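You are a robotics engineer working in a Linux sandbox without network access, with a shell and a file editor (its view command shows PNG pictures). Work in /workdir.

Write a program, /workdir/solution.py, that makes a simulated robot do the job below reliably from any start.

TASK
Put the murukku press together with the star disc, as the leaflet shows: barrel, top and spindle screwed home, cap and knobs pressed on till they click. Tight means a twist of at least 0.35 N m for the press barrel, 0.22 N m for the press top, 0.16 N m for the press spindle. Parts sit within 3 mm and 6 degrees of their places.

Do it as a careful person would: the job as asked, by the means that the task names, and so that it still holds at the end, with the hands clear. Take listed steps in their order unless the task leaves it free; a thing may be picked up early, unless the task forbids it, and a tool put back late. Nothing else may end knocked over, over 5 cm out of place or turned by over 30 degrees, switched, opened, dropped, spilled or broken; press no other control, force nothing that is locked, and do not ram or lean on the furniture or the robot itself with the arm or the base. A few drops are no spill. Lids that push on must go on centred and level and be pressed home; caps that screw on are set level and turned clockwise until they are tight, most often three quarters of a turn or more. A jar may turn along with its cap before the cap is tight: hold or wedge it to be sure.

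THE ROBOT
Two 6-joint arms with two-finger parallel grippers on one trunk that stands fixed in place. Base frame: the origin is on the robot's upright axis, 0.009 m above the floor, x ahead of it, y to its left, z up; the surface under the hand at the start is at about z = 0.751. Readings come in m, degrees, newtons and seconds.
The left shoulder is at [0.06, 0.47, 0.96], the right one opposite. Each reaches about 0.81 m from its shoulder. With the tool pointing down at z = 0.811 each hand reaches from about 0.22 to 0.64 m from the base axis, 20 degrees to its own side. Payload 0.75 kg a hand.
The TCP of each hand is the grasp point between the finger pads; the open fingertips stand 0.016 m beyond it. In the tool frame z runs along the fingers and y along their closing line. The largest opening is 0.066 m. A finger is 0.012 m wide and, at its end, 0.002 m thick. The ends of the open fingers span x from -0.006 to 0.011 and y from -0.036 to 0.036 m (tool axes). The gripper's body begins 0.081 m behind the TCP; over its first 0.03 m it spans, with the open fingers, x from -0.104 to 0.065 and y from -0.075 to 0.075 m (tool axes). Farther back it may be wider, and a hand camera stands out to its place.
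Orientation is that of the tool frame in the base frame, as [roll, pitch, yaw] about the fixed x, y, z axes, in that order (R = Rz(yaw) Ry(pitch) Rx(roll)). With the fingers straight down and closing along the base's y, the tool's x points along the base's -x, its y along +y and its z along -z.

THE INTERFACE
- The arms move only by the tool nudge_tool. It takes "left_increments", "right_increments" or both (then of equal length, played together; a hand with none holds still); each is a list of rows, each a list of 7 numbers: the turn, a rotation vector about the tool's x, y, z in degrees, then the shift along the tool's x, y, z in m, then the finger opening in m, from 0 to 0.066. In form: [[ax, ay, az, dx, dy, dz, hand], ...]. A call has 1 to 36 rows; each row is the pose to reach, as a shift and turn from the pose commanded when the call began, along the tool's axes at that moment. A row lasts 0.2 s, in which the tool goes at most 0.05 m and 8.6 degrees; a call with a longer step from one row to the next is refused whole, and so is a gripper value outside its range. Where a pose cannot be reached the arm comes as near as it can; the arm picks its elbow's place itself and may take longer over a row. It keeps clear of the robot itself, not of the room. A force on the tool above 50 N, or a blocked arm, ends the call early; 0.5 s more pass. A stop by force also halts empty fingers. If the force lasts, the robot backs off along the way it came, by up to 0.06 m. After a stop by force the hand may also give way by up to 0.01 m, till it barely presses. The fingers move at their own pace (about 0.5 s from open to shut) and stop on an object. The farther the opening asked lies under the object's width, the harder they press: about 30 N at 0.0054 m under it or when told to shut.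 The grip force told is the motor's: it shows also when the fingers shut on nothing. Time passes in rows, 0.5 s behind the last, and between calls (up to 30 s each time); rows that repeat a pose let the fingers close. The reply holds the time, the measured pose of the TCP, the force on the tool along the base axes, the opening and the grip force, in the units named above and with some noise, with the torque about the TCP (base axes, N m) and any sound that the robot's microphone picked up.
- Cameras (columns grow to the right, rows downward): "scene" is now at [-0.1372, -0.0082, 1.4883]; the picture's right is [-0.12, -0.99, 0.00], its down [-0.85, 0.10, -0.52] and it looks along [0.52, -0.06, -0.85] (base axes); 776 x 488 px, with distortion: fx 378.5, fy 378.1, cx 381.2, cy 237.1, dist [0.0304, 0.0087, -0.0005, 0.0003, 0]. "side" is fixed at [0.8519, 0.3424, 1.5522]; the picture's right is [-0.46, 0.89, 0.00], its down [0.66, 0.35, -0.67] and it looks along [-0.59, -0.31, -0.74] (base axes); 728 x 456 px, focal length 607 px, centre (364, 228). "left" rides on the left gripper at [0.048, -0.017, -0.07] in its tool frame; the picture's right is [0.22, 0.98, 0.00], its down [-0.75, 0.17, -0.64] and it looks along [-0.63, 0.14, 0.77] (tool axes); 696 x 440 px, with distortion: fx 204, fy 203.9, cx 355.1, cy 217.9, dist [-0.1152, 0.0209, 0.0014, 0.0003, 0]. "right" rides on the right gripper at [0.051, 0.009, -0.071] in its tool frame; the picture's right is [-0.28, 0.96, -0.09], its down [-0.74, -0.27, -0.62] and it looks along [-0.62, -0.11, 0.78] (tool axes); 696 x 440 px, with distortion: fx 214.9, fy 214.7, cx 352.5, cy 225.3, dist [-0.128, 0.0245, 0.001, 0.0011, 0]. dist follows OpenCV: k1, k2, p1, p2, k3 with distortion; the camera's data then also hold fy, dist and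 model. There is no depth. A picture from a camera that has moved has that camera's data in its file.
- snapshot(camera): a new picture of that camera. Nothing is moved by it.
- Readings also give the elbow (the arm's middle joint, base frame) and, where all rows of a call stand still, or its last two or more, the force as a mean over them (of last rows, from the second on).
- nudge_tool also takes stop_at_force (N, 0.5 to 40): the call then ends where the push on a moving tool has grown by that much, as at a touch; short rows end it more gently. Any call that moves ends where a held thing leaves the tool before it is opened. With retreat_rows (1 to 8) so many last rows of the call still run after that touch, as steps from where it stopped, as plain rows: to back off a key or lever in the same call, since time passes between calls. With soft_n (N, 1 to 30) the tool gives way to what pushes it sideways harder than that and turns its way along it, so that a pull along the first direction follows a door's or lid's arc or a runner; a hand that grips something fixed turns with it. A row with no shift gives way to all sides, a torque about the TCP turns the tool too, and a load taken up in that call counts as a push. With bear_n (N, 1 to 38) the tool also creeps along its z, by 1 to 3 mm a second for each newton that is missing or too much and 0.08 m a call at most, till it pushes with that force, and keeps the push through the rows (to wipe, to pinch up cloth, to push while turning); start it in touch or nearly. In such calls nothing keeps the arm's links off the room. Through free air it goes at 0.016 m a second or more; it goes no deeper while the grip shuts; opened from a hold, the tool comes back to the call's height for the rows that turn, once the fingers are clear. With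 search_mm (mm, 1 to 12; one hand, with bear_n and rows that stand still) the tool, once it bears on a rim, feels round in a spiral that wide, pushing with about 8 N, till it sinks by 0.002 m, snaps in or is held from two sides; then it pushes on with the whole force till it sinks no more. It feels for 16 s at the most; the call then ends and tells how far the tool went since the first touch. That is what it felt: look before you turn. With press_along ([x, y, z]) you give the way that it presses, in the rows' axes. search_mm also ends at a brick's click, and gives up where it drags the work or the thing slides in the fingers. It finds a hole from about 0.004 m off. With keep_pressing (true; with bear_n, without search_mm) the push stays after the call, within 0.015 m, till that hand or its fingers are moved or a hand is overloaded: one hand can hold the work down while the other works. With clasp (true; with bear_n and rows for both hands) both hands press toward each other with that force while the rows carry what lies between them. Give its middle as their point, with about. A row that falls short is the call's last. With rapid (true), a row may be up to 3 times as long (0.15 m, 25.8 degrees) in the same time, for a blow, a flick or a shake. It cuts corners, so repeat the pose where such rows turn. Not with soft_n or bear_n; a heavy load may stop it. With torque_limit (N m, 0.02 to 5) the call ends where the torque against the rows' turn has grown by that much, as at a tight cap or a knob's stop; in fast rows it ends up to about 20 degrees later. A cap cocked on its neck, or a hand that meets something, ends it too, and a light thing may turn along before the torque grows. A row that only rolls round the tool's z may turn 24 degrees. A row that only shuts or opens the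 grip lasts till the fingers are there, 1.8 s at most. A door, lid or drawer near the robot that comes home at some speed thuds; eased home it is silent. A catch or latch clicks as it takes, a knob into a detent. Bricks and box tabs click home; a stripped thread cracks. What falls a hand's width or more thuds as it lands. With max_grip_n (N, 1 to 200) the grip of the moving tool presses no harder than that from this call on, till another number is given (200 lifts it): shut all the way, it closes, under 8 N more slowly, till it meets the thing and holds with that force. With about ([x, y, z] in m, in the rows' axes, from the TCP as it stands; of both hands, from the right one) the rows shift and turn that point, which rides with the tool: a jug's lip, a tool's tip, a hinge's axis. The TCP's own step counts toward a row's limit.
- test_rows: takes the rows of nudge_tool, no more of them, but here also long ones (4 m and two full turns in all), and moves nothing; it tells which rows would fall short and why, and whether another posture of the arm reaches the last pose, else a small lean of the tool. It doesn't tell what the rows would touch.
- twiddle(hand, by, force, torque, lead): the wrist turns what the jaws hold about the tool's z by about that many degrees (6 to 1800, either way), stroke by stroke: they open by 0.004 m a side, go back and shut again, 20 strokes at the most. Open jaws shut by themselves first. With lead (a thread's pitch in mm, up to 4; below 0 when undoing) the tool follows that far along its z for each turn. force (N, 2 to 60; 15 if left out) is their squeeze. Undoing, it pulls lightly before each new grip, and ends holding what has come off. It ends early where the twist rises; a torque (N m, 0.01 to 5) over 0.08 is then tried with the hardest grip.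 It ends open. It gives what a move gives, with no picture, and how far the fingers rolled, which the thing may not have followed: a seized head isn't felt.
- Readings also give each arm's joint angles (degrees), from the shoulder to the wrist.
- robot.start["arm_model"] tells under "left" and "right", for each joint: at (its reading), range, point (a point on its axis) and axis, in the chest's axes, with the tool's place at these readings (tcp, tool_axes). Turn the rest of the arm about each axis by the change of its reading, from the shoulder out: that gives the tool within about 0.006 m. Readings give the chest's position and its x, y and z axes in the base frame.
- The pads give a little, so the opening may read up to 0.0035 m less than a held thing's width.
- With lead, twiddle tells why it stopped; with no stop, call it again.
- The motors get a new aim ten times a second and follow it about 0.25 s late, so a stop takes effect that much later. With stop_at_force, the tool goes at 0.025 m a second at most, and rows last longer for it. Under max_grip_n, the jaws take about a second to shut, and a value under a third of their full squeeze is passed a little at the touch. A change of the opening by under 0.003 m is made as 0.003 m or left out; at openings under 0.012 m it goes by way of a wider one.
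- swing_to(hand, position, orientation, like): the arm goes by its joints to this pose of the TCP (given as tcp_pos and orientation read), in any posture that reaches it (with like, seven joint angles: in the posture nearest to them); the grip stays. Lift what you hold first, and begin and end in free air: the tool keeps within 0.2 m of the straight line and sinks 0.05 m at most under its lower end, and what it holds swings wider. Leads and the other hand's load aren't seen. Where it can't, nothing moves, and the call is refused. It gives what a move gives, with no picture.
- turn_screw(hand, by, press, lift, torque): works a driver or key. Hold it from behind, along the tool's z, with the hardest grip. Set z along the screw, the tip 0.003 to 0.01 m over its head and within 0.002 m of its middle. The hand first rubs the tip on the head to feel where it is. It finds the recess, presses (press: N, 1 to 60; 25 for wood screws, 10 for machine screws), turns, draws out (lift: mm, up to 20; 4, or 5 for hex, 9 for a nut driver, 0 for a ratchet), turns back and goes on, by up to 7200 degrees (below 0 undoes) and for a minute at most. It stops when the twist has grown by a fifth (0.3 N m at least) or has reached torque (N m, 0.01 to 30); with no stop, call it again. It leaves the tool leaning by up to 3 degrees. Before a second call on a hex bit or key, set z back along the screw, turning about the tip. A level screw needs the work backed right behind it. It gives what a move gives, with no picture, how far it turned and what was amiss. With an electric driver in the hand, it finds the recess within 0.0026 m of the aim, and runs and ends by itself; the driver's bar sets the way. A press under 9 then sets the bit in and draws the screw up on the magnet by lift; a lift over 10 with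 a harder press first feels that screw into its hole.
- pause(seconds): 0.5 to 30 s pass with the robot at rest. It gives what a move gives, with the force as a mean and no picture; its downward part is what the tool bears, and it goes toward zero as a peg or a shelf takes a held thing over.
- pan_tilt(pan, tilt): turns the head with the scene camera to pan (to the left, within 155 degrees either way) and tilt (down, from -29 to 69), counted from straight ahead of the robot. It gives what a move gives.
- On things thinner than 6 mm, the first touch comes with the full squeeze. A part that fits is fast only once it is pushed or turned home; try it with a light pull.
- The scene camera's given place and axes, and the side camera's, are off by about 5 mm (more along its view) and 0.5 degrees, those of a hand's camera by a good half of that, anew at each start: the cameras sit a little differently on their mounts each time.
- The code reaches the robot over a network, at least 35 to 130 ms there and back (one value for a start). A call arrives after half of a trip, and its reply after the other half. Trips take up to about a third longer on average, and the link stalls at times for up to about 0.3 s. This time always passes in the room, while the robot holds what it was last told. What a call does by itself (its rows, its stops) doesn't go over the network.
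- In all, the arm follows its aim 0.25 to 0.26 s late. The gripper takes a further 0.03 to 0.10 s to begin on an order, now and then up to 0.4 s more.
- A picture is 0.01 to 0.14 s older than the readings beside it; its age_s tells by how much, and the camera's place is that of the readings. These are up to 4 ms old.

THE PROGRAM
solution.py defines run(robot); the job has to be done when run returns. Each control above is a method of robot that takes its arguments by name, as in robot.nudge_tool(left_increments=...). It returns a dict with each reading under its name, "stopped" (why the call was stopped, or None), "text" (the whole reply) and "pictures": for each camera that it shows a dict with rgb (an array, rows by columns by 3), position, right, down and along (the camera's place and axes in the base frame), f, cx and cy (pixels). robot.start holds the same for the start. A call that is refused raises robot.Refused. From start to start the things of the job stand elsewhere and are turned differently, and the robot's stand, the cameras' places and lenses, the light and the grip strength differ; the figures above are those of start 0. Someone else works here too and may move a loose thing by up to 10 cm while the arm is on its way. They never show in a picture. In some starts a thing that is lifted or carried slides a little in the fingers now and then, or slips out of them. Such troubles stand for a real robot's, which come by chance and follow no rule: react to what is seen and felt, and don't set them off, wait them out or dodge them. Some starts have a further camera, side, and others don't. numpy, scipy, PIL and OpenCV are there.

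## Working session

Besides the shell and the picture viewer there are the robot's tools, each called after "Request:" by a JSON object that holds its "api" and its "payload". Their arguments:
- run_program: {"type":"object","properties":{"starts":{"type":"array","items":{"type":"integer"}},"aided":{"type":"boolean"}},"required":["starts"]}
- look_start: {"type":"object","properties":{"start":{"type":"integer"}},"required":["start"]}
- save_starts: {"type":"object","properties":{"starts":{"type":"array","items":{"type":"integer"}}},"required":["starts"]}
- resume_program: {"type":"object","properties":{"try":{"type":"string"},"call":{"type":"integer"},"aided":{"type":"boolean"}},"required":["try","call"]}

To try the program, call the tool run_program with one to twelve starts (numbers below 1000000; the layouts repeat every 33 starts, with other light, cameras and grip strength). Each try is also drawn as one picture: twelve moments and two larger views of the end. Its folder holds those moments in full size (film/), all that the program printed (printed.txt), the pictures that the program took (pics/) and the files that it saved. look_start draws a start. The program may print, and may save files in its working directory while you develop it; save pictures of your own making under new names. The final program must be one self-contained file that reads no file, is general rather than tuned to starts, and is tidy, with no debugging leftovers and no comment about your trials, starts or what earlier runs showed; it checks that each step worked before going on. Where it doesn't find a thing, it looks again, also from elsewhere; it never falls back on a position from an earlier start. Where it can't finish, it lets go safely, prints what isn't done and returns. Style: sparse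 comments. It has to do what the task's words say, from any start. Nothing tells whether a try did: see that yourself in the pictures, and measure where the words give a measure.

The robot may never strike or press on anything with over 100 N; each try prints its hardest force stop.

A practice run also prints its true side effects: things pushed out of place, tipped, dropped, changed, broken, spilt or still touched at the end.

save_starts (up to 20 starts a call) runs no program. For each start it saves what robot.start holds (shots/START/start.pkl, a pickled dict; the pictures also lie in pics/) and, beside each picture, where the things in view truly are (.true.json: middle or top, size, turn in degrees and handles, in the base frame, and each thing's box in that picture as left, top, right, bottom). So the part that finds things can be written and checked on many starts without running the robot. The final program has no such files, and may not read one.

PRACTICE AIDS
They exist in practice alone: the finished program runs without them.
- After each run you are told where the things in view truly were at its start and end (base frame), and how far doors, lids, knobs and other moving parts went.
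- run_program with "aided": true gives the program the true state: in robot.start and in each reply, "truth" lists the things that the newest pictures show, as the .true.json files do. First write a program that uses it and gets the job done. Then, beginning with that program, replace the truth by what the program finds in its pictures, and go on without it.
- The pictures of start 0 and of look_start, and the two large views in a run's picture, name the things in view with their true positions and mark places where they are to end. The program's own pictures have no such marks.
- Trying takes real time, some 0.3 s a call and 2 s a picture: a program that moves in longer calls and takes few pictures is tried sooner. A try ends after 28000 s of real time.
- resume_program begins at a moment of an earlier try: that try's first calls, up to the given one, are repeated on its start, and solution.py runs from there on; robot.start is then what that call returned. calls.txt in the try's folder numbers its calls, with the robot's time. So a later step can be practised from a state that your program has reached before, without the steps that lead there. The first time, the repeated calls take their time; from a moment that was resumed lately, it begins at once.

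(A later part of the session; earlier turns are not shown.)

```bash
cd /workdir; cat src/55_find.py src/26_parts.py
```

```text
# ---------------------------------------------------------------- finding things

# Spans of redness and yellowness.
BRASS, GREY, WOOD = [(0.08, 0.2), (0.45, 1.3)], [(-0.08, -0.12), (0.06, 0.05)], [(0.28, -0.05), (0.47, 0.3)]
# Each loose thing's colour and the tilts at which it can rest, with the plainest to see first.
LOOKS = {'disc': (BRASS, [0]), 'top': (BRASS, [0, 90, 180]), 'piston': (GREY, [0, 100, 180]),
         'barrel': (BRASS, [0, 92, 180]), 'holder': (None, [0]), 'bottle cap': (None, [0, 90]),
         'handle': (GREY, [0, 90]), 'cap': (GREY, [0, 90, 180]), 'knob': (WOOD, [0, 88, 180]),
         'spindle': (GREY, [0, 76, 84, 96])}


def resting(kind, scale, tilts=None, step=None):
    """The thing in each way that it can lie, with its middle over the origin."""
    for tilt in tilts or LOOKS[kind][1]:
        thing = Thing(kind, pose(r=about(0, tilt * DEG)), scale)
        flat = shifted(thing.at, -thing.middle * [1, 1, 0] - thing.skin()[:, 2].min() * Z)
        period = 2 * np.pi if tilt % 180 else np.pi if kind == 'handle' else 0.01
        for yaw in np.arange(0, period, step or min(6 * MM / thing.extent, 0.3)):
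            yield thing.moved(pose(r=about(2, yaw)) @ flat)


def stencil(thing, count=40):
    """Points, channels and weights that tell the thing from above; edges of each direction count alike."""
    points, tangents = thing.edges(np.array([0.001, 0, 0.6]), 2 * MM)
    angle = 2 * heading_of(tangents)
    rarity = np.cumsum(1 / np.exp(1.5 * np.cos(angle - angle[:, None])).sum(1))
    edge = np.searchsorted(rarity, np.arange(0.5, count) / count * rarity[-1])
    speckled = thing.kind == 'spindle' and thing.tilt > 0.5
    body = apply(thing.at, grid([-4 * MM, 0, 4 * MM], [0], np.linspace(0.05, 0.95, 12 * speckled) * thing.height))
    return (np.vstack([points[edge], points[edge], body]), np.repeat([0, 1, 2], [count, count, len(body)]),
            np.r_[np.cos(angle[edge]), -np.sin(angle[edge]), np.ones(len(body))] / count)


class Relief:
    """The edges on which several views agree, in level layers over the table."""
    CELL = np.array([1.5, 1.5, 3]) * MM

    def __init__(self, views, corner, size):
        self.corner = corner
        nx, ny, layers = (np.array(size) / self.CELL / [8, 8, 1]).astype(int)
        self.grain = np.zeros((layers, 3, 8 * nx, 8 * ny), np.float32)
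        for k, layer in enumerate(self.grain):
            nodes = grid(8 * np.arange(-1, nx + 1) + 3.5, 8 * np.arange(-1, ny + 1) + 3.5, [k]) * self.CELL
            nodes = apply(corner, nodes).reshape(nx + 2, ny + 2, 3)
            total = np.full(layer.shape[1:], 0.15, np.float32)
            for view in views:
                steep = steepness(pos(view.pose), nodes)
                used = np.flatnonzero(steep.any(0))
                if len(used) > 3:
                    pixels, weight = (cv2.resize(np.float32(m[:, used]), None, fx=8, fy=8)[8:-8, 8:-8]
                                      for m in (view.project(nodes), steep))
                    weight *= cv2.remap(view.free, pixels, None, cv2.INTER_NEAREST)
                    tone = tone_of(cv2.remap(view.rgb, pixels, None, cv2.INTER_LINEAR))
                    span = slice(8 * used[0], 8 * used[-2])
                    layer[..., span] += weight * grain_of(tone, 0.03)
                    total[:, span] += weight
            layer /= total

    def cells(self, points):
        return apply(inverse(self.corner), points) / self.CELL

    def erase(self, points):
        """Drops the edges over and under a body that is known."""
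        outline = cv2.convexHull(np.int32(self.cells(points).round()[:, [1, 0]].copy()))
        keep = np.ones(self.grain.shape[2:], np.uint8)
        self.grain *= cv2.erode(cv2.fillConvexPoly(keep, outline, 0), np.ones((3, 3)))

    def line_strength(self, frames):
        """How clear an edge runs along each frame's y."""
        cells = self.cells(apply(frames, grid([0], np.arange(-0.4, 0.4, 0.01), [0])))
        return -sample(self.grain[round(cells[0, 0, 2]), 0], cells[..., [1, 0]]).mean(1)

    def boards(self, foot):
        """The clearest board on each side of the stand's foot."""
        _, split, k = self.cells(foot + 8 * MM * Z).round().astype(int)
        best = {}
        for yaw in np.arange(-25, 25.1, 1) * DEG:
            pairs = []
            for heading, sides in ((yaw, np.arange(162, 199, 3)), (yaw + 90 * DEG, np.arange(202, 244, 3))):
                across, along = about(2, heading)[:2, :2].T
                line = cv2.line(np.zeros((101, 101), np.float32), *np.int32(50.5 + np.outer([50, -50], along[::-1])), 1)
                edge = np.sin(2 * heading) * self.grain[k, 1] - np.cos(2 * heading) * self.grain[k, 0]
                edge = np.minimum(cv2.filter2D(edge, -1, line / line.sum()), 0.35)
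                steps = np.outer(sides * MM / 2 / self.CELL[0], across).round().astype(int)
                pairs.append((sides, np.array([np.roll(edge, d, (0, 1)) + np.roll(edge, -d, (0, 1)) for d in steps])))
            total = sum(strength.max(0) for _, strength in pairs)
            for side in (1, -1):
                aside = side * (np.arange(total.shape[1]) - split) * self.CELL[1]
                _, score, _, (j, i) = cv2.minMaxLoc(total * ((aside > 0.16) & (aside < 0.3)))
                if side not in best or score > best[side][0]:
                    at = self.corner @ pose(self.CELL * [i, j, 0] + (foot - pos(self.corner)) * Z, about(2, yaw))
                    best[side] = score, Slab(at, [sides[strength[:, i, j].argmax()] for sides, strength in pairs] + [8])
        return [board for _, board in best.values()]

    def candidates(self, shapes, levels, count):
        """The scores and places where one of these shapes, set on one of these levels, fits best."""
        shape, found = self.grain.shape[2:], []
        for thing in shapes:
            points, channels, weights = stencil(thing)
            for level in levels:
                lift = (level - pos(self.corner)[2]) * Z
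                score = np.zeros(shape, np.float32)
                for (*cell, k), channel, weight in zip(((points + lift) / self.CELL).round().astype(int), channels, weights):
                    into, source = (tuple(slice(max(s * d, 0), n + min(s * d, 0)) for d, n in zip(cell, shape)) for s in (-1, 1))
                    cv2.scaleAdd(self.grain[min(k, len(self.grain) - 1), channel][source], weight, score[into], score[into])
                for _ in range(count):
                    _, best, _, (j, i) = cv2.minMaxLoc(score)
                    cv2.circle(score, (j, i), 8, 0, -1)
                    found.append((best, thing.moved(self.corner @ shifted(thing.at, self.CELL * [i, j, 0] + lift))))
        chosen = []
        for best, thing in sorted(found, key=lambda pair: -pair[0]):
            near = [t for _, t in chosen if norm(thing.middle - t.middle) < thing.extent]
            same = any(norm(thing.middle - t.middle) < 0.012 and axis_of(thing.at) @ axis_of(t.at) > 0.7 for t in near)
            if len(near) < 4 and not same:
                chosen.append((best, thing))
            if len(chosen) == count:
                break
        return chosen


def nearest_views(views, point, count=8):
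    return sorted((v for v in views if v.shows(point)), key=lambda v: v.scale_at(point))[:count]


def tones_at(points, view):
    return np.log(sample(view.rgb, view.project(points[view.shows(points)])) + 20.0)


def balance_white(views, chain, card):
    paper = apply(card, grid(np.linspace(-0.19, 0.19, 16), np.linspace(0.02, 0.27, 12), [0]))
    tones = np.vstack([tones_at(paper, v) for v in views if v.chain is chain])
    tones = tones[tones.max(1) < np.log(270)]
    chain.white = np.median(tones - tones[:, 1:2], 0)


def miscolour(thing, views):
    """How far the thing's colour, against the leaflet's white, lies from what it should be."""
    span = LOOKS[thing.kind][0]
    points = thing.middle + 0.6 * (thing.skin() - thing.middle)
    hue = np.median(-np.diff(np.vstack([tones_at(points, v) - v.chain.white for v in views] + [0 * X])), 0)
    return norm(hue - np.clip(hue, *span)) if span else 0


def starriness(disc, views):
    """The star disc has a hole in its middle and nothing round it; the others have holes or a slot farther out."""
    spots = grid(*[np.arange(-12, 12.1, 0.6) * MM] * 2, [2.5 * MM])
    radius, points = norm(spots[:, :2]) / MM, apply(disc.at, spots * disc.scale)
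    tones = [tones_at(points, v) for v in views if v.shows(points).all()] or [0 * points]
    marks = norm(np.median([t - np.median(t, 0) for t in tones], 0))
    return marks[radius < 4].mean() / (np.percentile(marks[(radius > 8.5) & (radius < 12)], 98) + 0.01)


def find_fixtures(bench, relief, views):
    """The stand, which at first gives the table's height and the parts' size, the boards and the table's front edge."""
    new = not bench.press
    sizes = [Thing('stand', pose(), scale) for scale in np.unique(bench.scale + new * np.arange(-0.12, 0.14, 0.02))]
    score, stand = relief.candidates(sizes, np.unique(bench.level + new * np.arange(-18, 22, 3) * MM), 1)[0]
    if score < 0.2:
        raise Trouble('the stand is not to be seen')
    stand = stand.fitted(nearest_views(views, stand.middle, 12), np.array([3, 3, 3 * new]) * MM, growth=0.02 * new)
    bench.level, bench.scale, bench.lost = pos(stand.at)[2], stand.scale, False
    bench.press = [t.moved(shifted(t.at, stand.middle - bench.press[0].middle)) for t in bench.press] or [stand]
    x, yaw = grid(np.arange(-0.185, -0.08, MM), np.arange(-6, 6, 0.2) * DEG).T
    fronts = bench.middle @ pose(x[:, None] * X, about(2, yaw))
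    bench.front = fronts[relief.line_strength(fronts).argmax()]
    bench.boards = relief.boards(pos(stand.at))


def rated(bench, relief, views, kind, count):
    """Where things of a kind may lie and the merit of each, the likeliest first."""
    heights, found = [0, 8, 17] if kind == 'disc' else [0, 8, 14] if kind in ('cap', 'knob') else [0, 8], []
    shapes = [thing for size in ([0.93, 1, 1.07] if kind == 'disc' else [1]) for thing in resting(kind, size * bench.scale)]
    for score, thing in relief.candidates(shapes, bench.level + np.array(heights) * MM * bench.scale, count):
        near = nearest_views(views, thing.middle)
        level = kind != 'handle' and np.sin(thing.tilt) < 0.1
        thing = thing.fitted(near, 3 * MM, 0 if level else 5 * DEG, others=bench.solids, growth=0.03 * (kind == 'disc'))
        skin = thing.skin()
        gap = np.minimum(bench.distance(skin, bench.loose), skin[:, 2] - bench.ground(skin, 3.5 * MM)).min()
        afloat = max(gap - (11 if kind == 'disc' else 4) * MM, -gap - 4 * MM)
        merit = thing.agreement(near, bench.solids) + 0.6 * score - 1.5 * miscolour(thing, near)
        found.append((merit - np.clip(afloat / (30 * MM), 0, 0.15), thing))
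    return sorted(found, key=lambda pair: -pair[0] + 0.06 * sum(
        g.thing.kind == kind and norm(g.thing.middle - pair[1].middle) < 0.02 for g in bench.snags))


def find_loose(bench, relief, views):
    """What is not on the press yet, wherever and however it lies, the clearest first. Tells if all its parts were found."""
    wanted = STEPS[len(bench.press) - 1:]
    missing = wanted + ['disc', 'disc', 'holder', 'bottle cap']
    relief.erase(apply(bench.card, grid([-0.21, 0.21], [0, 0.5], [0])))
    relief.erase(apply(bench.front, grid([-0.2, -0.02], [-0.7, 0.7], [0])))
    stand, bench.loose = bench.press[0], []
    relief.erase(Thing('top', stand.at, 1.2 * stand.scale).skin())
    for extra, kind in product((0.22, 0), LOOKS):
        enough = extra + {'disc': 0.58, 'cap': 0.55, 'barrel': 0.36, 'spindle': 0.35}.get(kind, 0.41)
        for merit, thing in rated(bench, relief, views, kind, 6 + 4 * missing.count(kind)) if kind in missing else ():
            if all(norm(thing.middle - t.middle) > 0.016 and t.distance(thing.skin()).min() > -4 * MM for t in bench.loose):
                note(kind, merit) if kind in missing and not extra else 0
                if kind not in missing or merit < enough:
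                    break
                missing.remove(kind)
                bench.loose.append(thing)
                relief.erase(thing.skin())
    stars = {t: starriness(t, nearest_views(views, t.middle)) for t in bench.loose if t.kind == 'disc'}
    note('stars', list(stars.values()))
    for disc in stars:
        if 'disc' not in wanted or stars[disc] < max(1, *stars.values()):
            disc.kind = 'spare disc'
    return sum(t.kind in wanted for t in bench.loose) == len(wanted)


def relief_of(bench, views):
    return Relief(views, bench.middle @ pose([-0.19, -0.58, -0.021]), (0.42, 1.1, 0.129))


def search(bench):
    """Looks the table over anew."""
    for _ in range(2):
        bench.loose, bench.unseen = [], CLUTTER
        views = look_round(bench, 12)
        bench.unseen, relief = 0, relief_of(bench, views)
        if bench.lost:
            find_fixtures(bench, relief, views)
        if find_loose(bench, relief, views):
            return


def survey(bench):
    """Learns how the arms truly stand and where everything is."""
    arms = bench.bot.arms
    for arm in arms:
        arm.swing(arm.parked)
    head, bench.card = look_for_card(bench.bot)
    views = []
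    for count in (14, 8):
        views += look_round(bench, count)
        print_marks, _, fits = calibrate([head] + views, arms, bench.card)
        note('fits', fits)
        if all(sum(v.chain is arm and n > 15 for v, n in zip(views, fits[1:])) > 7 for arm in arms):
            break
    bench.card, bench.unseen = card_through(print_marks, bench.card), 0
    for arm in arms:
        balance_white(views, arm, bench.card)
    relief = relief_of(bench, views)
    find_fixtures(bench, relief, views)
    if not find_loose(bench, relief, views):
        search(bench)


PIN = 53.1
SHAPES = {
    'stand': [Lathe([(0, 0), (70, 0), (74.8, 3), (74.8, 11), (71.5, 14.2), (0, 14.2)]),
              Lathe([(18.3, 59.3), (33.8, 59.3), (33.8, 76), (25.5, 76), (25.5, 64.6), (18.3, 64.6)])],
    'disc': [Lathe([(0, 0), (23.5, 0), (23.9, 2.5), (0, 2.5)])],
    'barrel': [Lathe([(22, 0), (24.5, 0), (24.5, 11.6), (27.8, 11.6), (27.8, 17), (25, 17), (25, 75), (22, 75)])],
    'piston': [Lathe([(0, 0), (20, 0), (21.2, 1), (21.2, 8.3), (7, 8.3), (7, 57.3), (10, 57.3), (10, 72.2), (0, 72.2)])],
    'top': [Lathe([(25.7, 0), (28.8, 0), (28.8, 14.5), (26.9, 16), (13, 16), (13, 31.3), (12.1, 32), (6.1, 32),
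                   (6.1, 12.3), (25.7, 12.3)])],
    'spindle': [Lathe([(0, 0), (4, 0), (5.4, 1.5), (5.4, 49.2), (11, 49.2), (11, 61), (5.4, 61), (5.4, 72.7),
                       (3.2, 72.7), (3.2, 79.7), (2, 81), (0, 81)])],
    'handle': [Lathe([(5.4, 0), (10.9, 0), (10.9, 12), (5.4, 12)]),
               Lathe([(0, 0.6), (6.8, 0.6), (6.8, 8), (0, 8)], stretch=54),
               *(Lathe([(0, 8), (3.4, 8), (3.4, 23), (2.6, 24), (0, 24)], x=x) for x in (PIN, -PIN))],
    'cap': [Lathe([(4, 0), (8.8, 0), (8.8, 9), (6.1, 11.8), (0, 11.8), (0, 9), (4, 9)])],
    'knob': [Lathe([(4.3, 0), (8.5, 0), (8.8, 6.3), (11, 15.5), (11.4, 21.2), (11, 26.2), (7.8, 30.8), (0, 30.8),
                    (0, 17), (4.3, 17)])],
    'legs': [Lathe([(0, 14), (65, 14), (60, 45), (50, 63), (34, 72), (34, 60), (0, 60)])],
    'holder': [Lathe([(6.7, 0), (14.8, 0), (14.8, 30), (6.7, 30)])],
    'bottle cap': [Lathe([(0, 0), (18.5, 0), (18.5, 51), (0, 51)])],
}
SHAPES['spare disc'] = SHAPES['disc']
WEIGHTS = {'disc': 0.3, 'barrel': 2.2, 'piston': 0.9, 'top': 1.7, 'spindle': 0.7, 'handle': 0.5}
```

```bash
cd /workdir; cat src/65_postures.py src/45_bench.py
```

```text
# ---------------------------------------------------------------- postures at the press

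STRIDE = 7.5


def watch(bench, arm, point):
    """Takes the hand's camera to a clear view of the point, across the other camera's. Tells if there is one."""
    heading, slope, roll, aside, far = grid(np.arange(0, 360, 15) * DEG, np.array([10, 22, 34, 48]) * DEG,
                                            np.arange(-180, 180, 30) * DEG, np.array([15, 35, 55]) * DEG,
                                            [0.13, 0.155, 0.185, 0.23]).T
    sight = about(2, heading) @ about(1, slope)
    r = sight @ about(0, roll) @ about(1, 90 * DEG + aside)
    eyes = point - far[:, None] * sight[..., 0]
    tools = pose(eyes - r @ pos(arm.eye.pose), r)
    q = arm.solve(tools)
    other_sight = point - pos(arm.other.at @ arm.other.eye.pose)
    alike = np.cos(heading - heading_of(other_sight)) ** 2
    if arm.other.load and arm.other.load.kind == 'cap':
        # From the side, a finger would hide it.
        alike = (sight[..., 0] @ unit(other_sight)) ** 2 + 3 * (sight[..., 0] @ rot(arm.other.at)[:, 1]) ** 2
    marks = np.array([point] + [apply(t.at, t.height * Z) for t in bench.placed[-1:]])[:, None] + grid(*[[-0.022, 0, 0.022]] * 3)
    shown = arm.eye.shows(apply(inverse(tools), marks.reshape(-1, 3))).mean(1)
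    cost = 25 * far + 2 * abs(slope - 22 * DEG) + 3 * alike - 5 * shown + 0.15 * norm(q - arm.q)
    usable = np.flatnonzero(arm.slack(q) > 2 * DEG)
    balls, radii = arm.other.balls(arm.other.q[None], WIDE)
    arm.grip(WIDE)
    for some in np.array_split(usable[np.argsort(cost[usable])], len(usable) // 150 + 1):
        for k in some[bench.gaps(arm, q[some], WIDE).min(1) > 0.014]:
            line = np.linspace(point, eyes[k], 20)[4:]
            if (norm(line[:, None] - balls[0]) > radii).all() and bench.distance(line, bench.press).min() > 0:
                try:
                    bench.route(arm, q[k], leeway=2 * MM)
                except Trouble:
                    continue
                bench.go(arm, q[k])
                note('   watch', arm.name, far[k], slope[k] / DEG, roll[k] / DEG, aside[k] / DEG, alike[k], shown[k])
                return True
    return False


def sight_press(bench, views, others):
    """Finds the press anew. Returns the views, each moved so that it agrees with the press's upper parts."""
    group = [thing for thing in bench.press if thing.kind not in ('disc', 'piston', 'cap', 'knob')][-3:]
    turning = 3 * DEG * Z * (group[-1].kind == 'handle')
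    fits = [fit_together(group, views, np.array([3, 3, 0]) * MM, turning, (2, 2, 1), others)]
    scores = [group_agreement(fits[0], views, others)]
    for spread, enough in ((3, 0.42), (7, 0.3), (14, 0.25)):
        if max(scores) < enough:
            fits.append(scan(group, views, spread * MM * (X + Y), turning * spread / 2, others)[1])
            scores.append(group_agreement(fits[-1], views, others) - 1.5 * norm(fits[-1][-1].middle - group[-1].middle))
    found, bench.lost = fits[np.argmax(scores)], max(scores) < 0.13
    if bench.lost:
        raise Trouble('the press is not where it was')
    bench.press = [t.moved(found[-1].at @ inverse(group[-1].at) @ t.at) for t in bench.press]
    shifts = [fit_together(found[-2:], [v], MM, 0, (1.5, 1, 1), others)[-1].middle - found[-1].middle for v in views]
    note('   press', scores[0], max(scores), len(scores), (found[-1].middle - group[-1].middle)[:2] / MM, norm(np.array(shifts)) / MM)
    return [view.relative(pose(shift)) for view, shift in zip(views, shifts)]


def plan_strokes(bench, part, ledge, opening):
    """The arm that can turn the part best with its fingertips just over a ledge, and the tool poses of its clockwise
    stroke, from the part's foot."""
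    best = (-np.inf,)
    for arm in bench.bot.arms:
        for lean in np.arange(0, 61, 6) * DEG:
            tools = grasps(part.moved(pose(pos(part.at))), Hold(ledge, 0, 3), [lean], -np.arange(0, 360, STRIDE) * DEG)[0]
            tools = shifted(tools, (part.point(ledge + 3.5)[2] - apply(tools[0], FINGER[0])[:, 2].min()) * Z)
            q, costs = arm.solve(tools, 1), bench.cost(arm, tools, opening, (0, 0.012), wrist=1)
            good = np.isfinite(costs) & (arm.slack(q) > 3 * DEG) & (abs(q - np.roll(q, 1, 0)).max(1) < 24 * DEG)
            runs, count = ndimage.label(np.tile(good, 2))
            if count:
                run = np.flatnonzero(runs == np.bincount(runs)[1:].argmax() + 1) % len(good)
                merit = 3 * min(len(run) * STRIDE, 60) + len(run) * STRIDE - 1.5 * lean / DEG
                if merit > best[0] and len(run) > 4:
                    best = merit, arm, shifted(tools[run], -pos(part.at)), lean
    if len(best) == 1:
        raise Trouble('no hand can turn it')
    note('  strokes', best[1].name, len(best[2]) * 7.5, best[3] / DEG)
    return best[1:3]


def plan_touch(bench, paths):
    """An arm and the tool poses, all turned alike, that lead its shut fingertips along one of these paths."""
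    lean, yaw = grid(np.arange(0, 51, 10), np.arange(-90, 91, 30)).T * DEG
    best = (np.inf,)
    for arm in bench.bot.arms:
        for path in paths:
            r = about(2, heading_of(path[0] - arm.shoulder)) @ about(1, -lean) @ about(2, yaw) @ DOWN
            tools = pose(path[:, None] - r @ PAD, r)
            costs = 4 * lean + abs(yaw) + np.max([bench.cost(arm, t, 0, (0.004, 0.025)) for t in tools[::9]], 0)
            if costs.min() < best[0]:
                best = costs.min(), arm, tools[:, costs.argmin()]
    if len(best) == 1:
        raise Trouble('no fingertip can reach it')
    return best[1:]


def plan_pinch(bench, point):
    """An arm and a level tool pose with one fingertip over this point and the other under it."""
    heading, roll = grid(np.arange(0, 360, 10), [-90, 90]).T * DEG
    r = about(2, heading) @ about(1, 90 * DEG) @ about(2, roll)
    tools = pose(point - r @ (PAD - 1.5 * MM * Z), r)
    costs = np.array([sum(bench.cost(arm, tools @ pose(-back * Z), WIDE, [0], wrist=arm.solve(tools)[:, 4])
                          for back in (0, 0.015, 0.035)) for arm in bench.bot.arms])
    if not np.isfinite(costs.min()):
        raise Trouble('no hand can squeeze it on')
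    side, k = np.unravel_index(costs.argmin(), costs.shape)
    return bench.bot.arms[side], tools[k]


def come_down(bench, arm, tool, opening, rise=0.02, wrist=None):
    bench.park(arm.other)
    arm.grip(opening)
    bench.go(arm, arm.solve(shifted(tool, rise * Z), arm.solve(tool, wrist)[4]))


def draw_back(arm, opening, far=0.024):
    """Lets go and lifts the hand, or backs it out if one finger lies under the other."""
    arm.grip(opening)
    arm.load = None
    path = arm.line_to(shifted(arm.at, far * (Z if abs(arm.at[2, 1]) < 0.9 else -axis_of(arm.at))), 0.006)
    arm.follow(path, 1)
    arm.swing(path[-1])


def free_hands(bench):
    """Lifts the hands off whatever they touch, sets a load down and parks them."""
    for arm in sorted(bench.bot.arms, key=lambda arm: arm.asked == 0):
        near = bench.gaps(arm, arm.q[None], arm.opening, arm.load).min() < 0.012
        if arm.load and arm.holding:
            arm.follow(arm.line_to(shifted(arm.at, near * (0.015 + arm.load.height) * Z), 0.006))
            arm.anchor()
            bench.park(arm.other)
            put_aside(bench, arm)
        else:
            draw_back(arm, arm.opening + 0.01 * arm.holding, 0.04 * near)
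    for arm in sorted(bench.bot.arms, key=lambda arm: -bench.distance(pos(arm.at)[None])[0]):
        bench.park(arm)


# ---------------------------------------------------------------- room to move

CLUTTER = 0.12
STEPS = ['disc', 'barrel', 'piston', 'top', 'spindle', 'handle', 'cap', 'knob', 'knob']


class Bench:
    """The table and what stands on it."""

    def __init__(self, bot):
        self.bot = bot
        self.level, self.scale, self.card, self.front = ROUGH_TABLE, 1.0, None, None
        self.press, self.placed, self.loose, self.boards = [], [], [], []
        self.unseen, self.lost, self.snags, self.doubts = CLUTTER, False, [], []

    @property
    def solids(self):
        return self.press + self.placed + self.loose

    @property
    def middle(self):
        """A frame amid the work, square to the leaflet."""
        return pose([*pos(self.card)[:2], self.level], about(2, heading_of(-axis_of(self.card)))) @ pose([-0.085, -0.12, 0])

    def part(self, kind):
        return next(thing for thing in self.press if thing.kind == kind)

    def ground(self, points, inset=0):
        """The height of the table or the board under each point."""
        raised = np.any([board.distance(points * [1, 1, 0] + board.middle * Z) < -inset for board in self.boards], 0)
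        return self.level + 8 * MM * self.scale * raised

    def distance(self, points, skip=()):
        """The press's loose parts may be brushed aside and the stand's legs have gaps, so these count as less solid."""
        on_card = (points - pos(self.card)) @ rot(self.card)
        card = np.max([abs(on_card[..., 0]) - CARD_WIDTH / 2, on_card[..., 2],
                       points[..., 2] - self.level - CARD_HEIGHT * np.cos(CARD_LEAN) - 0.012], 0)
        trunk = np.maximum(points[..., 0] - 0.19, points[..., 2] - 0.845)
        least = np.min([points[..., 2] - self.level - self.unseen, card - 2 * MM, trunk], 0)
        hull = [Slab(t.at, [130, 130, 225]) if self.unseen else Thing('legs', t.at, t.scale) for t in self.press[:1]]
        for thing in self.solids + self.boards + hull:
            if thing not in skip:
                near = ((points - thing.middle) ** 2).sum(-1) < (thing.extent + 0.05) ** 2
                gap = thing.distance(points[near])
                if thing in self.loose and thing.kind in STEPS:
                    gap = np.maximum(gap, 1.7 * MM + 0.15 * gap)
                elif thing in hull and not self.unseen:
                    gap = np.maximum(gap, 1.7 * MM)
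                least[near] = np.minimum(least[near], gap)
        return least

    def astray(self, points):
        """How far points lie outside the part of the table whose things are known."""
        known = [t.skin() for t in self.solids] + [apply(b.at, grid([-1, 1], [-1, 1], [0]) * b.half) for b in self.boards]
        hull = ConvexHull(np.vstack(known + [grid([-0.3, 0.25], [-0.6, 0.6], [0])])[:, :2]).equations
        return (points[..., :2] @ hull[:, :2].T + hull[:, 2]).max(-1)

    def gaps(self, arm, q, opening, load=None, skip=()):
        """The distances of the hand's, the forearm's and a load's points from everything else."""
        points, radii = arm.balls(q, opening, load)
        least = self.distance(points, skip)
        others, sizes = arm.other.balls(np.vstack([arm.other.q, *arm.other.plans]), WIDE)
        for size in (0, 0.017, 0.03, 0.05):
            tree = cKDTree(others[:, abs(sizes - size) < 0.004].reshape(-1, 3))
            least = np.minimum(least, tree.query(points, distance_upper_bound=0.13)[0] - size - 0.008)
        low = points[..., 2] - radii < self.level + CLUTTER + 0.01
        least -= radii
        if low.any() and not self.unseen:
            unknown = 0.04 - self.astray(points[low]) - np.broadcast_to(radii, low.shape)[low]
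            least[low] = np.minimum(least[low], np.maximum(unknown, 3 * MM))
        return least

    def cost(self, arm, tools, opening, rises, thing=None, skip=(), wrist=None):
        """How awkward it is to come straight down to each tool pose at a thing; infinite where that can't be done."""
        wrist, total = arm.solve(tools, wrist)[:, 4], np.zeros(len(tools))
        for rise in rises:
            slack = arm.slack(arm.solve(shifted(tools, rise * Z), wrist))
            total = np.maximum(total, np.where(slack < 0, np.inf, 1.5 * np.exp(-abs(slack) / (8 * DEG))))
        for rise in rises:
            left = np.isfinite(total)
            q = arm.solve(shifted(tools[left], rise * Z), wrist[left])
            gaps = self.gaps(arm, q, opening, skip=(thing, *skip))
            if thing:
                points, radii = arm.balls(q, opening)
                gaps = np.minimum(gaps, 2 * (thing.distance(points) - radii))
            crowding = 0.05 * np.exp(-abs(gaps) / (4 * MM)) + np.exp(-abs(gaps) / (0.6 * MM))
            total[left] += np.where(gaps.min(1) < 0.5 * MM, np.inf, crowding.sum(1))
        return total

    def route(self, arm, goal, load=None, leeway=0.012):
        """Joint waypoints to the goal that keep clear of everything."""
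        ends = np.array([arm.q, goal])
        room, tips = self.gaps(arm, ends, arm.opening, load).min(1), pos(arm.tool(ends))

        def spare(a, b):
            path = a + (b - a) * np.sin(np.linspace(0, np.pi / 2, int(abs(b - a).max() / (2 * DEG)) + 12))[:, None] ** 2
            wanted = (room + 0.2 * norm(pos(arm.tool(path))[:, None] - tips)).min(1) - MM
            return min((self.gaps(arm, path, arm.opening, load).min(1) - np.minimum(wanted, 0.022)).min(), 0)

        def exits(q):
            t, found = arm.tool(q), [(0, 0, q)]
            inward = unit((arm.shoulder - pos(t)) * [1, 1, 0])
            steps = [rise * Z for rise in (0.06, 0.13, 0.22, 0.3)]
            steps += [far * way + rise * Z for way in (-axis_of(t), arm.side * Y, -X, inward)
                      for far, rise in ((0.07, 0.01), (0.14, 0.03), (0.1, 0.12))]
            for step in steps:
                vias = arm.solve(shifted(t, step + np.linspace(0, 0.2, 11)[:, None] * inward), q[4])
                for via in vias[vias[:, 2] > arm.crook + 16 * DEG][:1]:
                    via = via if arm.slack(via) > 0 and abs(via - q).max() < 1.5 else np.r_[via[:3], q[3:]]
                    found.append((norm(step), spare(q, via), via))
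            return found

        best, way = spare(*ends), []
        if best < 0:
            for first, last in sorted(product(*map(exits, ends)), key=lambda pair: pair[0][0] + pair[1][0]):
                if min(first[1], last[1]) > best + 0.5 * MM:
                    least = min(first[1], last[1], spare(first[2], last[2]))
                    if least > best:
                        best, way = least, [via for far, _, via in (first, last) if far]
        note('   route', best / MM) if best < -2 * MM and leeway > 0.01 else 0
        if best < -leeway:
            raise Trouble('there is no free way for the arm')
        return way + [goal]

    def go(self, arm, goal, load=None, **options):
        for via in self.route(arm, goal, load, **options):
            if arm.swing(via):
                raise Trouble(self.bot.reply['stopped'])

    def park(self, arm):
        arm.plans = []
        if abs(arm.q - arm.parked).max() > 5 * DEG:
            self.go(arm, arm.parked, leeway=0.03)
```

```bash
cd /workdir; cat src/40_arm.py; cat dev/drop.py dev/main.py; cat mk.sh show
```

```text
# ---------------------------------------------------------------- moving

class Arm(Chain):
    """Drives one arm in joint space, allowing for the joints' friction and softness."""
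    SAG = np.array([0, 3.47, 1.78, 9.4, 5.0, 0]) * DEG
    FRICTION, RUB = np.array([0.145, 0.415, 0.39, 0.06, 0.157, 0.13]) * DEG, np.array([0, 0.52, 0, 0.35, 0.4, 0])
    STIFFNESS = np.array([43, 200, 227, 10.4, 37, 10.4])

    def __init__(self, bot, name):
        super().__init__(bot.robot.start, name)
        self.bot = bot
        self.q = self.joints(bot.reply)
        self.asked, self.load, self.hold, self.plans = WIDE, None, None, []
        self.halted()
        self.eye = View(bot.reply['pictures'][name], self, self.q, WIDE).relative(self.at)
        self.parked = self.solve(pose([0.3, 0.5 * self.side, 1.08], DOWN))

    @property
    def at(self):
        return self.tool(self.q)

    @property
    def opening(self):
        return self.bot.reply[self.name + '_opening']

    @property
    def holding(self):
        return self.asked == 0 and self.opening > 3 * MM

    @property
    def force(self):
        return np.array(self.bot.reply.get(self.name + '_mean force', self.bot.reply[self.name + '_wrist_force']))

    def twist(self, centre):
        """The torque on the tool about the upright through a point."""
        return (self.bot.reply[self.name + '_wrist_torque'] + np.cross(pos(self.at) - centre, self.force))[2]

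    @property
    def other(self):
        return self.bot.arms[self.side > 0]

    def balls(self, q, opening, load=None):
        """The centres and radii of balls that make up the hand, its load and the forearm, in each posture."""
        balls = hand_balls(opening)
        if load:
            balls = np.vstack([balls, np.pad(load.skin(), ((0, 0), (0, 1)))])
        elbow, wrist, _ = self.links(q)
        forearm = wrist[:, None] + np.linspace(0, 1, 7)[:, None] * (elbow - wrist)[:, None]
        return np.concatenate([apply(self.tool(q), balls[:, :3]), forearm], 1), np.r_[balls[:, 3], [0.05] * 7]

    def send(self, aims, **options):
        """Plays joint aims as rows, with more rows between those that lie too far apart. Tells if they were stopped."""
        rows, last = [], self.aim
        for aim in aims:
            step = step_between(self.nominal(last), self.nominal(aim))
            count = int(max(norm(step[:3]) / 0.046, norm(step[3:]) / (8 * DEG))) + 1
            rows += list(np.linspace(last, aim, count + 1)[1:])
            last = aim
        for first in range(0, len(rows), 36):
            part = np.array(rows[first:first + 36])
            steps = inverse(self.nominal(self.aim)) @ self.nominal(part)
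            table = np.c_[turn_of(rot(steps)) / DEG, pos(steps), np.full(len(part), self.asked)]
            self.aim = part[-1]
            reply = self.bot.call('nudge_tool', **{self.name + '_increments': table.tolist()}, **options)
            if reply['stopped']:
                return self.halted()
        return False

    def halted(self):
        self.aim, self.unsure = self.relaxed(), True
        return True

    def relaxed(self):
        """The aim that just holds the arm where it is."""
        self.bias, self.going = np.zeros((2, 6)), np.zeros(6)
        return self.aims_for(self.q[None])[0]

    def anchor(self):
        """A swing on the spot makes the aim known again after a stop."""
        if self.unsure:
            self.swing(self.q)

    def bending(self, q, wrench):
        """How far the aims have to lie beyond the joints for the tool to exert this force and torque."""
        return self.jacobian(q).T @ wrench / self.STIFFNESS

    def aims_for(self, path):
        """The aims lead the joints by their sag under the weight of the arm and its load, and by their friction."""
        elbow, wrist, tool = self.links(path[:, None] + np.vstack([np.zeros(6), 1e-5 * np.eye(6)]))
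        heights = np.array([0.29 * elbow + 0.467 * wrist + 0.243 * pos(tool), pos(tool)])[..., 2]
        own, carried = (heights[..., 1:] - heights[..., :1]) / 1e-5
        sags = self.SAG * own + WEIGHTS.get(self.load and self.load.kind, 0) / self.STIFFNESS * carried
        aims = []
        for q, last, sag in zip(path, [self.q, *path], sags):
            self.going = np.clip(self.going + (q - last) / (0.02 * DEG), -1, 1)
            aims.append(q + sag + self.bias[0] + self.going * (self.FRICTION + self.RUB * abs(sag) + self.bias[1]))
        return aims

    def follow(self, path, rest=2, push=0, **options):
        """Goes along a path, bearing down on the way if asked to. Tells if it was stopped."""
        aims = self.aims_for(np.array(path))
        pushing = [aim + self.bending(q, np.r_[-push * Z, 0, 0, 0]) for aim, q in zip(aims, path)]
        return self.send(pushing + rest * aims[-1:], **options)

    def swing(self, goal):
        """Goes straight in joint space."""
        self.bias = np.zeros((2, 6))
        aim = self.aims_for(goal[None])[0]
        t = self.nominal(aim)
        try:
            reply = self.bot.call('swing_to', hand=self.name, position=pos(t).tolist(),
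                                  orientation=Rotation.from_matrix(rot(t)).as_euler('xyz', degrees=True).tolist(),
                                  like=np.insert(aim * self.signs / DEG, 2, 0).tolist())
        except Trouble:
            return self.follow(np.linspace(self.q, goal, int(abs(goal - self.q).max() / (4 * DEG)) + 2)[1:])
        self.aim, self.unsure = aim, False
        return bool(reply['stopped']) and self.halted()

    def line_to(self, target, pace=0.01):
        start = self.at
        step = step_between(start, target)
        count = int(max(norm(step[:3]) / pace, norm(step[3:]) / (6 * DEG))) + 1
        return self.solve(np.array([nudged(start, step * k / count) for k in range(1, count + 1)]), self.q[4])

    def track(self, path, rest):
        """Follows a path and learns from the miss at its end."""
        if self.follow(path, rest):
            raise Trouble(self.bot.reply['stopped'])
        self.bias = np.clip(self.bias + (path[-1] - self.q) * [np.full(6, 0.3), 0.2 * self.going], -0.6 * DEG, 0.6 * DEG)

    def move(self, target, pace=0.01):
        self.track(self.line_to(target, pace), 2)

    def creep(self, target, point, across=0.3 * MM, up=0.8 * MM):
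        """Takes a point of the tool (given at the target) nearer, by the joints that can do it most finely.
        Tells if it is there already."""
        weigh = np.block([[np.eye(3), -skew(point - pos(target))], [np.zeros((3, 3)), np.eye(3)]])
        weigh /= np.array([across, across, up, 0.7 * DEG, 0.7 * DEG, 1.5 * DEG])[:, None]
        miss = weigh @ step_between(self.at, target)
        if max(norm(miss[:2]), abs(miss[2]), norm(miss[3:])) < 1.4:
            return True
        effect, choices = weigh @ self.jacobian(self.q), grid(*[[0, 1]] * 6)[1:]
        moves = np.linalg.pinv(effect * choices[:, None]) @ miss
        scatter = choices * (0.025 * DEG + 0.1 * abs(np.sign(moves) - self.going) * self.FRICTION)
        left = norm(moves @ effect.T - miss) ** 2 + norm(scatter * norm(effect.T)) ** 2
        self.track([self.q + moves[np.argmin(left)]], 1)
        return False

    def settle(self, target, point, tries, **limits):
        return any(self.creep(target, point, **limits) for _ in range(tries))

    def grip(self, opening, force=200):
        self.asked = float(np.clip(opening, 0, WIDE))
        self.send([self.aim] * 2, max_grip_n=force)
        return self.opening

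    def look(self):
        if not self.bot.still:
            self.bot.call('pause', seconds=0.5)
        picture = self.bot.call('snapshot', camera=self.name)['pictures'][self.name]
        view = View(picture, self, self.q, self.opening)
        view.mask_fingers((self.other.at, self.other.opening))
        return view


class Bot:
    def __init__(self, robot):
        self.robot, self.reply, self.still, self.heard = robot, robot.start, True, ''
        self.arms = [Arm(self, 'left'), Arm(self, 'right')]

    def call(self, control, **arguments):
        try:
            reply = getattr(self.robot, control)(**arguments)
        except self.robot.Refused as refusal:
            raise Trouble(str(refusal)) from refusal
        self.heard += str(reply.get('heard', ''))
        if 'left_joint angles' in reply:
            self.reply, self.still = reply, control != 'swing_to'
            for arm in self.arms:
                arm.q = arm.joints(reply)
        return reply

    def look(self):
        return View(self.call('snapshot', camera='scene')['pictures']['scene'])
_offer, _rng = Fitting.offer, np.random.default_rng()
def _drop_offer(self):
    if not hasattr(self, 'dropped'):
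        self.dropped = _rng.random() < (0.6 if self.kind == 'disc' else 0.3)
        if self.dropped:
            bench, arm = self.bench, self.arm; share = max(_rng.uniform(-0.3, 0.4), 0)
            if share:
                tool = place_for(bench, arm, pose(self.spot(self.seat.rest)), self.rises, self.arc)
                via = bench.route(arm, arm.solve(shifted(tool, self.rises[-1] * Z), arm.solve(tool)[4]), arm.load)[0]
                arm.swing(arm.q + share * (via - arm.q))
            say('DROP', self.bot.robot.n, share); arm.grip(arm.opening + 0.008); arm.grip(0)
            raise Trouble('dropped for practice')
    return _offer(self)
Fitting.offer = _drop_offer

_B = []
_N = {'stand': 'press stand', 'disc': 'star disc', 'piston': 'press piston', 'handle': 'cross handle', 'barrel': 'press barrel', 'top': 'press top', 'spindle': 'press spindle', 'cap': 'spindle cap', 'knob': 'wooden knob'}
def note(*a):
    b = _B[0]; T = b.bot.robot.truth; x = []
    if T and a[0].strip() in ('load', 'INSPECT', 'TIGHT', 'TROUBLE', 'stroke'):
        st = [t for t in T if t['name'] == 'press stand']; k = STEPS[min(len(b.press) - 1, 8)]; ps = [t for t in T if t['name'] == _N[k]]
        if st and ps:
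            p = max(ps, key=lambda t: t['centre'][2]); x = ['T', np.int32(np.round((np.array(p['centre']) - st[0]['centre']) / MM)), 'y%d t%d' % (p['yaw'], p['tilt']), 'S', np.int32(np.round(np.array(st[0]['centre'][:2]) / MM)), 'y%d' % st[0]['yaw']]
    say(*[np.round(v, 1) if isinstance(v, np.ndarray) else v for v in a], *x)
def _key(r): return 'mark_%d_%d_%d.pkl' % (r['clock'], r['left_tcp_pos'][2] * 1e3, r['right_tcp_pos'][2] * 1e3)
def mark(b, name):
    r = b.bot.call('pause', seconds=.5); tt = lambda l: [(t.kind, t.at, t.scale) for t in l]
    _pk.dump((r['clock'], r['left_tcp_pos'] + r['right_tcp_pos'], b.level, b.scale, b.card, b.front, tt(b.press), tt(b.loose), [(x.at, x.half * 2 / MM) for x in b.boards],
              [{k: getattr(a, k) for k in ('errors', 'askew', 'aim', 'bias', 'going', 'asked', 'white', 'parked')} | {'eye': vars(a.eye) | {'chain': None}} for a in b.bot.arms],
              {k: b.bot.robot.start[k] for k in ('arm_model', 'pictures', 'chest position')}), open('mark_%d.pkl' % b.bot.robot.n, 'wb'))
def restore(robot):
    import glob
    S = [_pk.load(open(f, 'rb')) for f in glob.glob('/workdir/runs/%s*/mark_*.pkl' % open('/workdir/tmp/from').read().strip())]; r = robot.start
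    S = min(S, key=lambda s: abs(s[0] - r['clock']) + 1e3 * norm(np.subtract(s[1], r['left_tcp_pos'] + r['right_tcp_pos']))); say('resumed', S[0], r['clock'])
    r.update(S[-1]); b = Bench(Bot(robot)); b.level, b.scale, b.card, b.front = S[2:6]; b.unseen = 0
    b.press, b.loose = [[Thing(*t) for t in l] for l in S[6:8]]; b.boards = [Slab(*x) for x in S[8]]
    for a, d in zip(b.bot.arms, S[9]): vars(a.eye).update(d.pop('eye')); vars(a).update(d)
    return b
_T0 = _time.time()
cv2.setNumThreads(1)
import fcntl as _fc
_relief, _loose, _lock = relief_of, find_loose, []
def relief_of(*a):
    try:
        _lock.clear(); _lock.append(open('/workdir/src/' + ('10_geom.py', '15_hand.py', '20_view.py')[_os.getpid() % 3])); _fc.flock(_lock[0], _fc.LOCK_EX)
    except OSError as e: say('nolock', e)
    return _relief(*a)
def find_loose(*a):
    r = _loose(*a); _lock.clear(); a[1].grain = None; say('FOUND', r, a[0].bot.robot.n); return r
def run(robot):
    robot = Rec(robot)
    try:
        if robot.start['clock'] > 1: bench = restore(robot); _B.append(bench)
        else: bench = Bench(Bot(robot)); _B.append(bench); survey(bench); mark(bench, 'survey')
        for kind in STEPS[len(bench.press) - 1:]:
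            say('====', kind); Fitting(bench, kind).carry_out(); mark(bench, kind)
        say('ALL DONE')
    except Exception:
        say(*[l for l in _tb.format_exc().split('\n') if '~' not in l and '^' not in l][-5:])
#!/bin/sh
cd /workdir && cat src/[0-9]*.py dev/rec.py "$@" > solution.py && python -m py_compile solution.py
#!/bin/sh
# show RUN[_startN] [pattern to drop]
d=/workdir/runs/$1; [ -d $d ] || d="$d*"
for f in $d/out.txt; do echo "## $f"; grep -v "${2:-likeliest 0\|   press\|   at \|   grip\|watch\|fits}" $f | sed 's/  */ /g'; done
```

```bash
cd /workdir; ./show 040_start43 'watch\|down\|   press\|settled\|twist\|stroke\|push' | head -90 | cut -c1-170
```

```text
## /workdir/runs/040_start43/out.txt
fits [248 264 292 233 162 335 231 292 158 302 190 148 147 204 139 104 130 106 91 115 214 122 120 147 106 162 239 207 203]
stars (0.467 4.2 0.218)
FOUND True 91
MARK survey 92 clock 120 real 195 cpu 30 mem 334
==== disc
 grasp 1.46 left (1.2 47.5 3.5) 20 False
 likeliest 0 0.648 0.648 0.647 [ 0.5 -0.2 0.3]
 likeliest 0 0.653 0.653 0.658 [-0.9 -1.2 0.9]
 at [-0.4 0.5 -0.1] 3.9
 grip 0.0142
DROP 103 0.259
TROUBLE 105 dropped for practice T [-69 166 -23] y-111 t13 S [508 48] y-98
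disc 0.764
disc 0.718
stars (0.516 14.7 0.414)
FOUND True 186
 grasp 3.37 left (1.2 47.5 3.5) 20 False
 likeliest 0 0.426 0.426 0.426 [-2.7 -3. 0.1]
 grasp 3.61 left (1.2 47.5 3.5) 20 False
 likeliest 0 0.427 0.427 0.426 [-0.4 -0.4 0.1]
 likeliest 0 0.395 0.395 0.396 [ 0.3 -0.3 -0. ]
 at [ 2.8 -1.9 10.1] 20
 grasp 3.72 left (1.2 47.5 3.5) 10 False
 likeliest 0 0.645 0.645 0.642 [2.5 3.5 0.2]
 grasp 3.79 left (1.2 47.5 3.5) 20 False
 likeliest 0 0.658 0.658 0.657 [-0.4 -0.4 -0.3]
 likeliest 0 0.69 0.69 0.69 [0.1 0.1 0.1]
 at [ 0.1 0.5 -0.3] 4.6
 grip -45.6
disc 0.797
bottle cap 0.78
stars (0.521 0.426 0.0581)
FOUND False 301
disc 0.773
spindle 0.489
stars (0.5 0.433 3.65)
FOUND True 380
 grasp 7.58 left (1.2 47.5 -3) 20 False
 likeliest 0 0.582 0.582 0.583 [-0.4 0.1 0.4]
 likeliest 0 0.634 0.634 0.632 [-0.4 -0.2 0.5]
 at [1.2 0.1 2.8] 17.7
 grip -1.07
TROUBLE 392 stopped in row 3 (left hand): the held thing left the tool; the commanded pose is now the measured one T [-45 171 -28] y-103 t0 S [508 48] y-98
stars (0.435 0.418 6.62)
FOUND True 475
 grasp 8.02 left (1.2 47.5 -3) 20 False
 likeliest 0 0.553 0.553 0.553 [-0.1 0.3 0.4]
 likeliest 0 0.61 0.61 0.606 [-0.9 -0.4 0.9]
 at [-0.1 -1.1 2.6] 17.1
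 grip -1.39
TROUBLE 491 it slipped out of the fingers T [-35 172 -28] y-92 t0 S [508 48] y-98
 likeliest 2 0.261 0.47 0.171 [-1.7 -1.1 9.6]
 INSPECT 505 2.02 9.79 1.78 0.47 T [-35 172 -28] y-92 t0 S [508 48] y-98
 likeliest 1 0.363 0.433 0.428 [ 0.6 -1.5 10. ]
 INSPECT 527 1.63 10.3 1.81 0.433 T [-35 172 -28] y-92 t0 S [508 48] y-98
TROUBLE 527 it does not sit in its place T [-35 172 -28] y-92 t0 S [508 48] y-98
 likeliest 2 0.27 0.444 0.438 [-1.2 0.9 9.3]
 INSPECT 542 1.48 9.48 1.84 0.444 T [-35 172 -28] y-92 t0 S [508 48] y-98
 likeliest 2 0.388 0.439 0.407 [ 0.2 -1.3 9.4]
 INSPECT 561 1.27 9.63 2.46 0.439 T [-35 172 -28] y-92 t0 S [508 48] y-98
TROUBLE 561 it does not sit in its place T [-35 172 -28] y-92 t0 S [508 48] y-98
 likeliest 2 0.36 0.476 0.444 [-1.7 -1. 9.5]
 INSPECT 576 2.01 9.74 1.77 0.476 T [-35 172 -28] y-92 t0 S [508 48] y-98
 likeliest 2 0.405 0.474 0.426 [-0.7 -1.7 9.8]
 INSPECT 596 1.8 10.1 2.17 0.474 T [-35 172 -28] y-92 t0 S [508 48] y-98
TROUBLE 596 it does not sit in its place T [-35 172 -28] y-92 t0 S [508 48] y-98
 likeliest 0 0.405 0.405 0.417 [-0.2 -0.2 9.6]
 INSPECT 611 0.227 9.78 8.54e-07 0.405 T [-35 172 -28] y-92 t0 S [508 48] y-98
 likeliest 0 0.473 0.473 0.497 [ 1.3 1.3 -2.1]
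 INSPECT 631 1.82 -2.11 8.54e-07 0.473 T [-35 172 -28] y-92 t0 S [508 48] y-98
MARK disc 634 clock 813 real 985 cpu 119 mem 334
==== barrel
 grasp 1.66 left (48 50 9) 90 False
 likeliest 2 0.0698 0.175 0.175 [-0.6 11.5 -0.1]
 grasp 0.866 left (48 50 9) 40 False
 likeliest 1 0.134 0.143 0.068 [-0.8 0.9 -0.2]
stars (0.427 3.89)
FOUND True 727
 grasp 1.86 left (48 50 9) 90 False
 likeliest 1 0.434 0.46 0.399 [-0.4 -0.1 0.3]
 likeliest 0 0.468 0.468 0.411 [ 0.1 -0.1 0.1]
 at [0.4 0.7 0.8] 3.5
 grip 0.422
 route -5.01
 likeliest 1 0.451 0.476 0.0856 [-0.3 -0.8 -0.2]
 load 747 [-0.2 -0.1 26.4] 1.27 T [ -1 1 100] y-169 t1 S [508 48] y-98
 likeliest 0 0.464 0.464 0.466 [ 0.2 0.3 -0.2]
 load 750 [-0.3 -0.7 7.6] 0.796 T [-1 0 81] y-169 t1 S [508 48] y-98
 likeliest 0 0.407 0.407 0.407 [-0.3 0.1 0.4]
```

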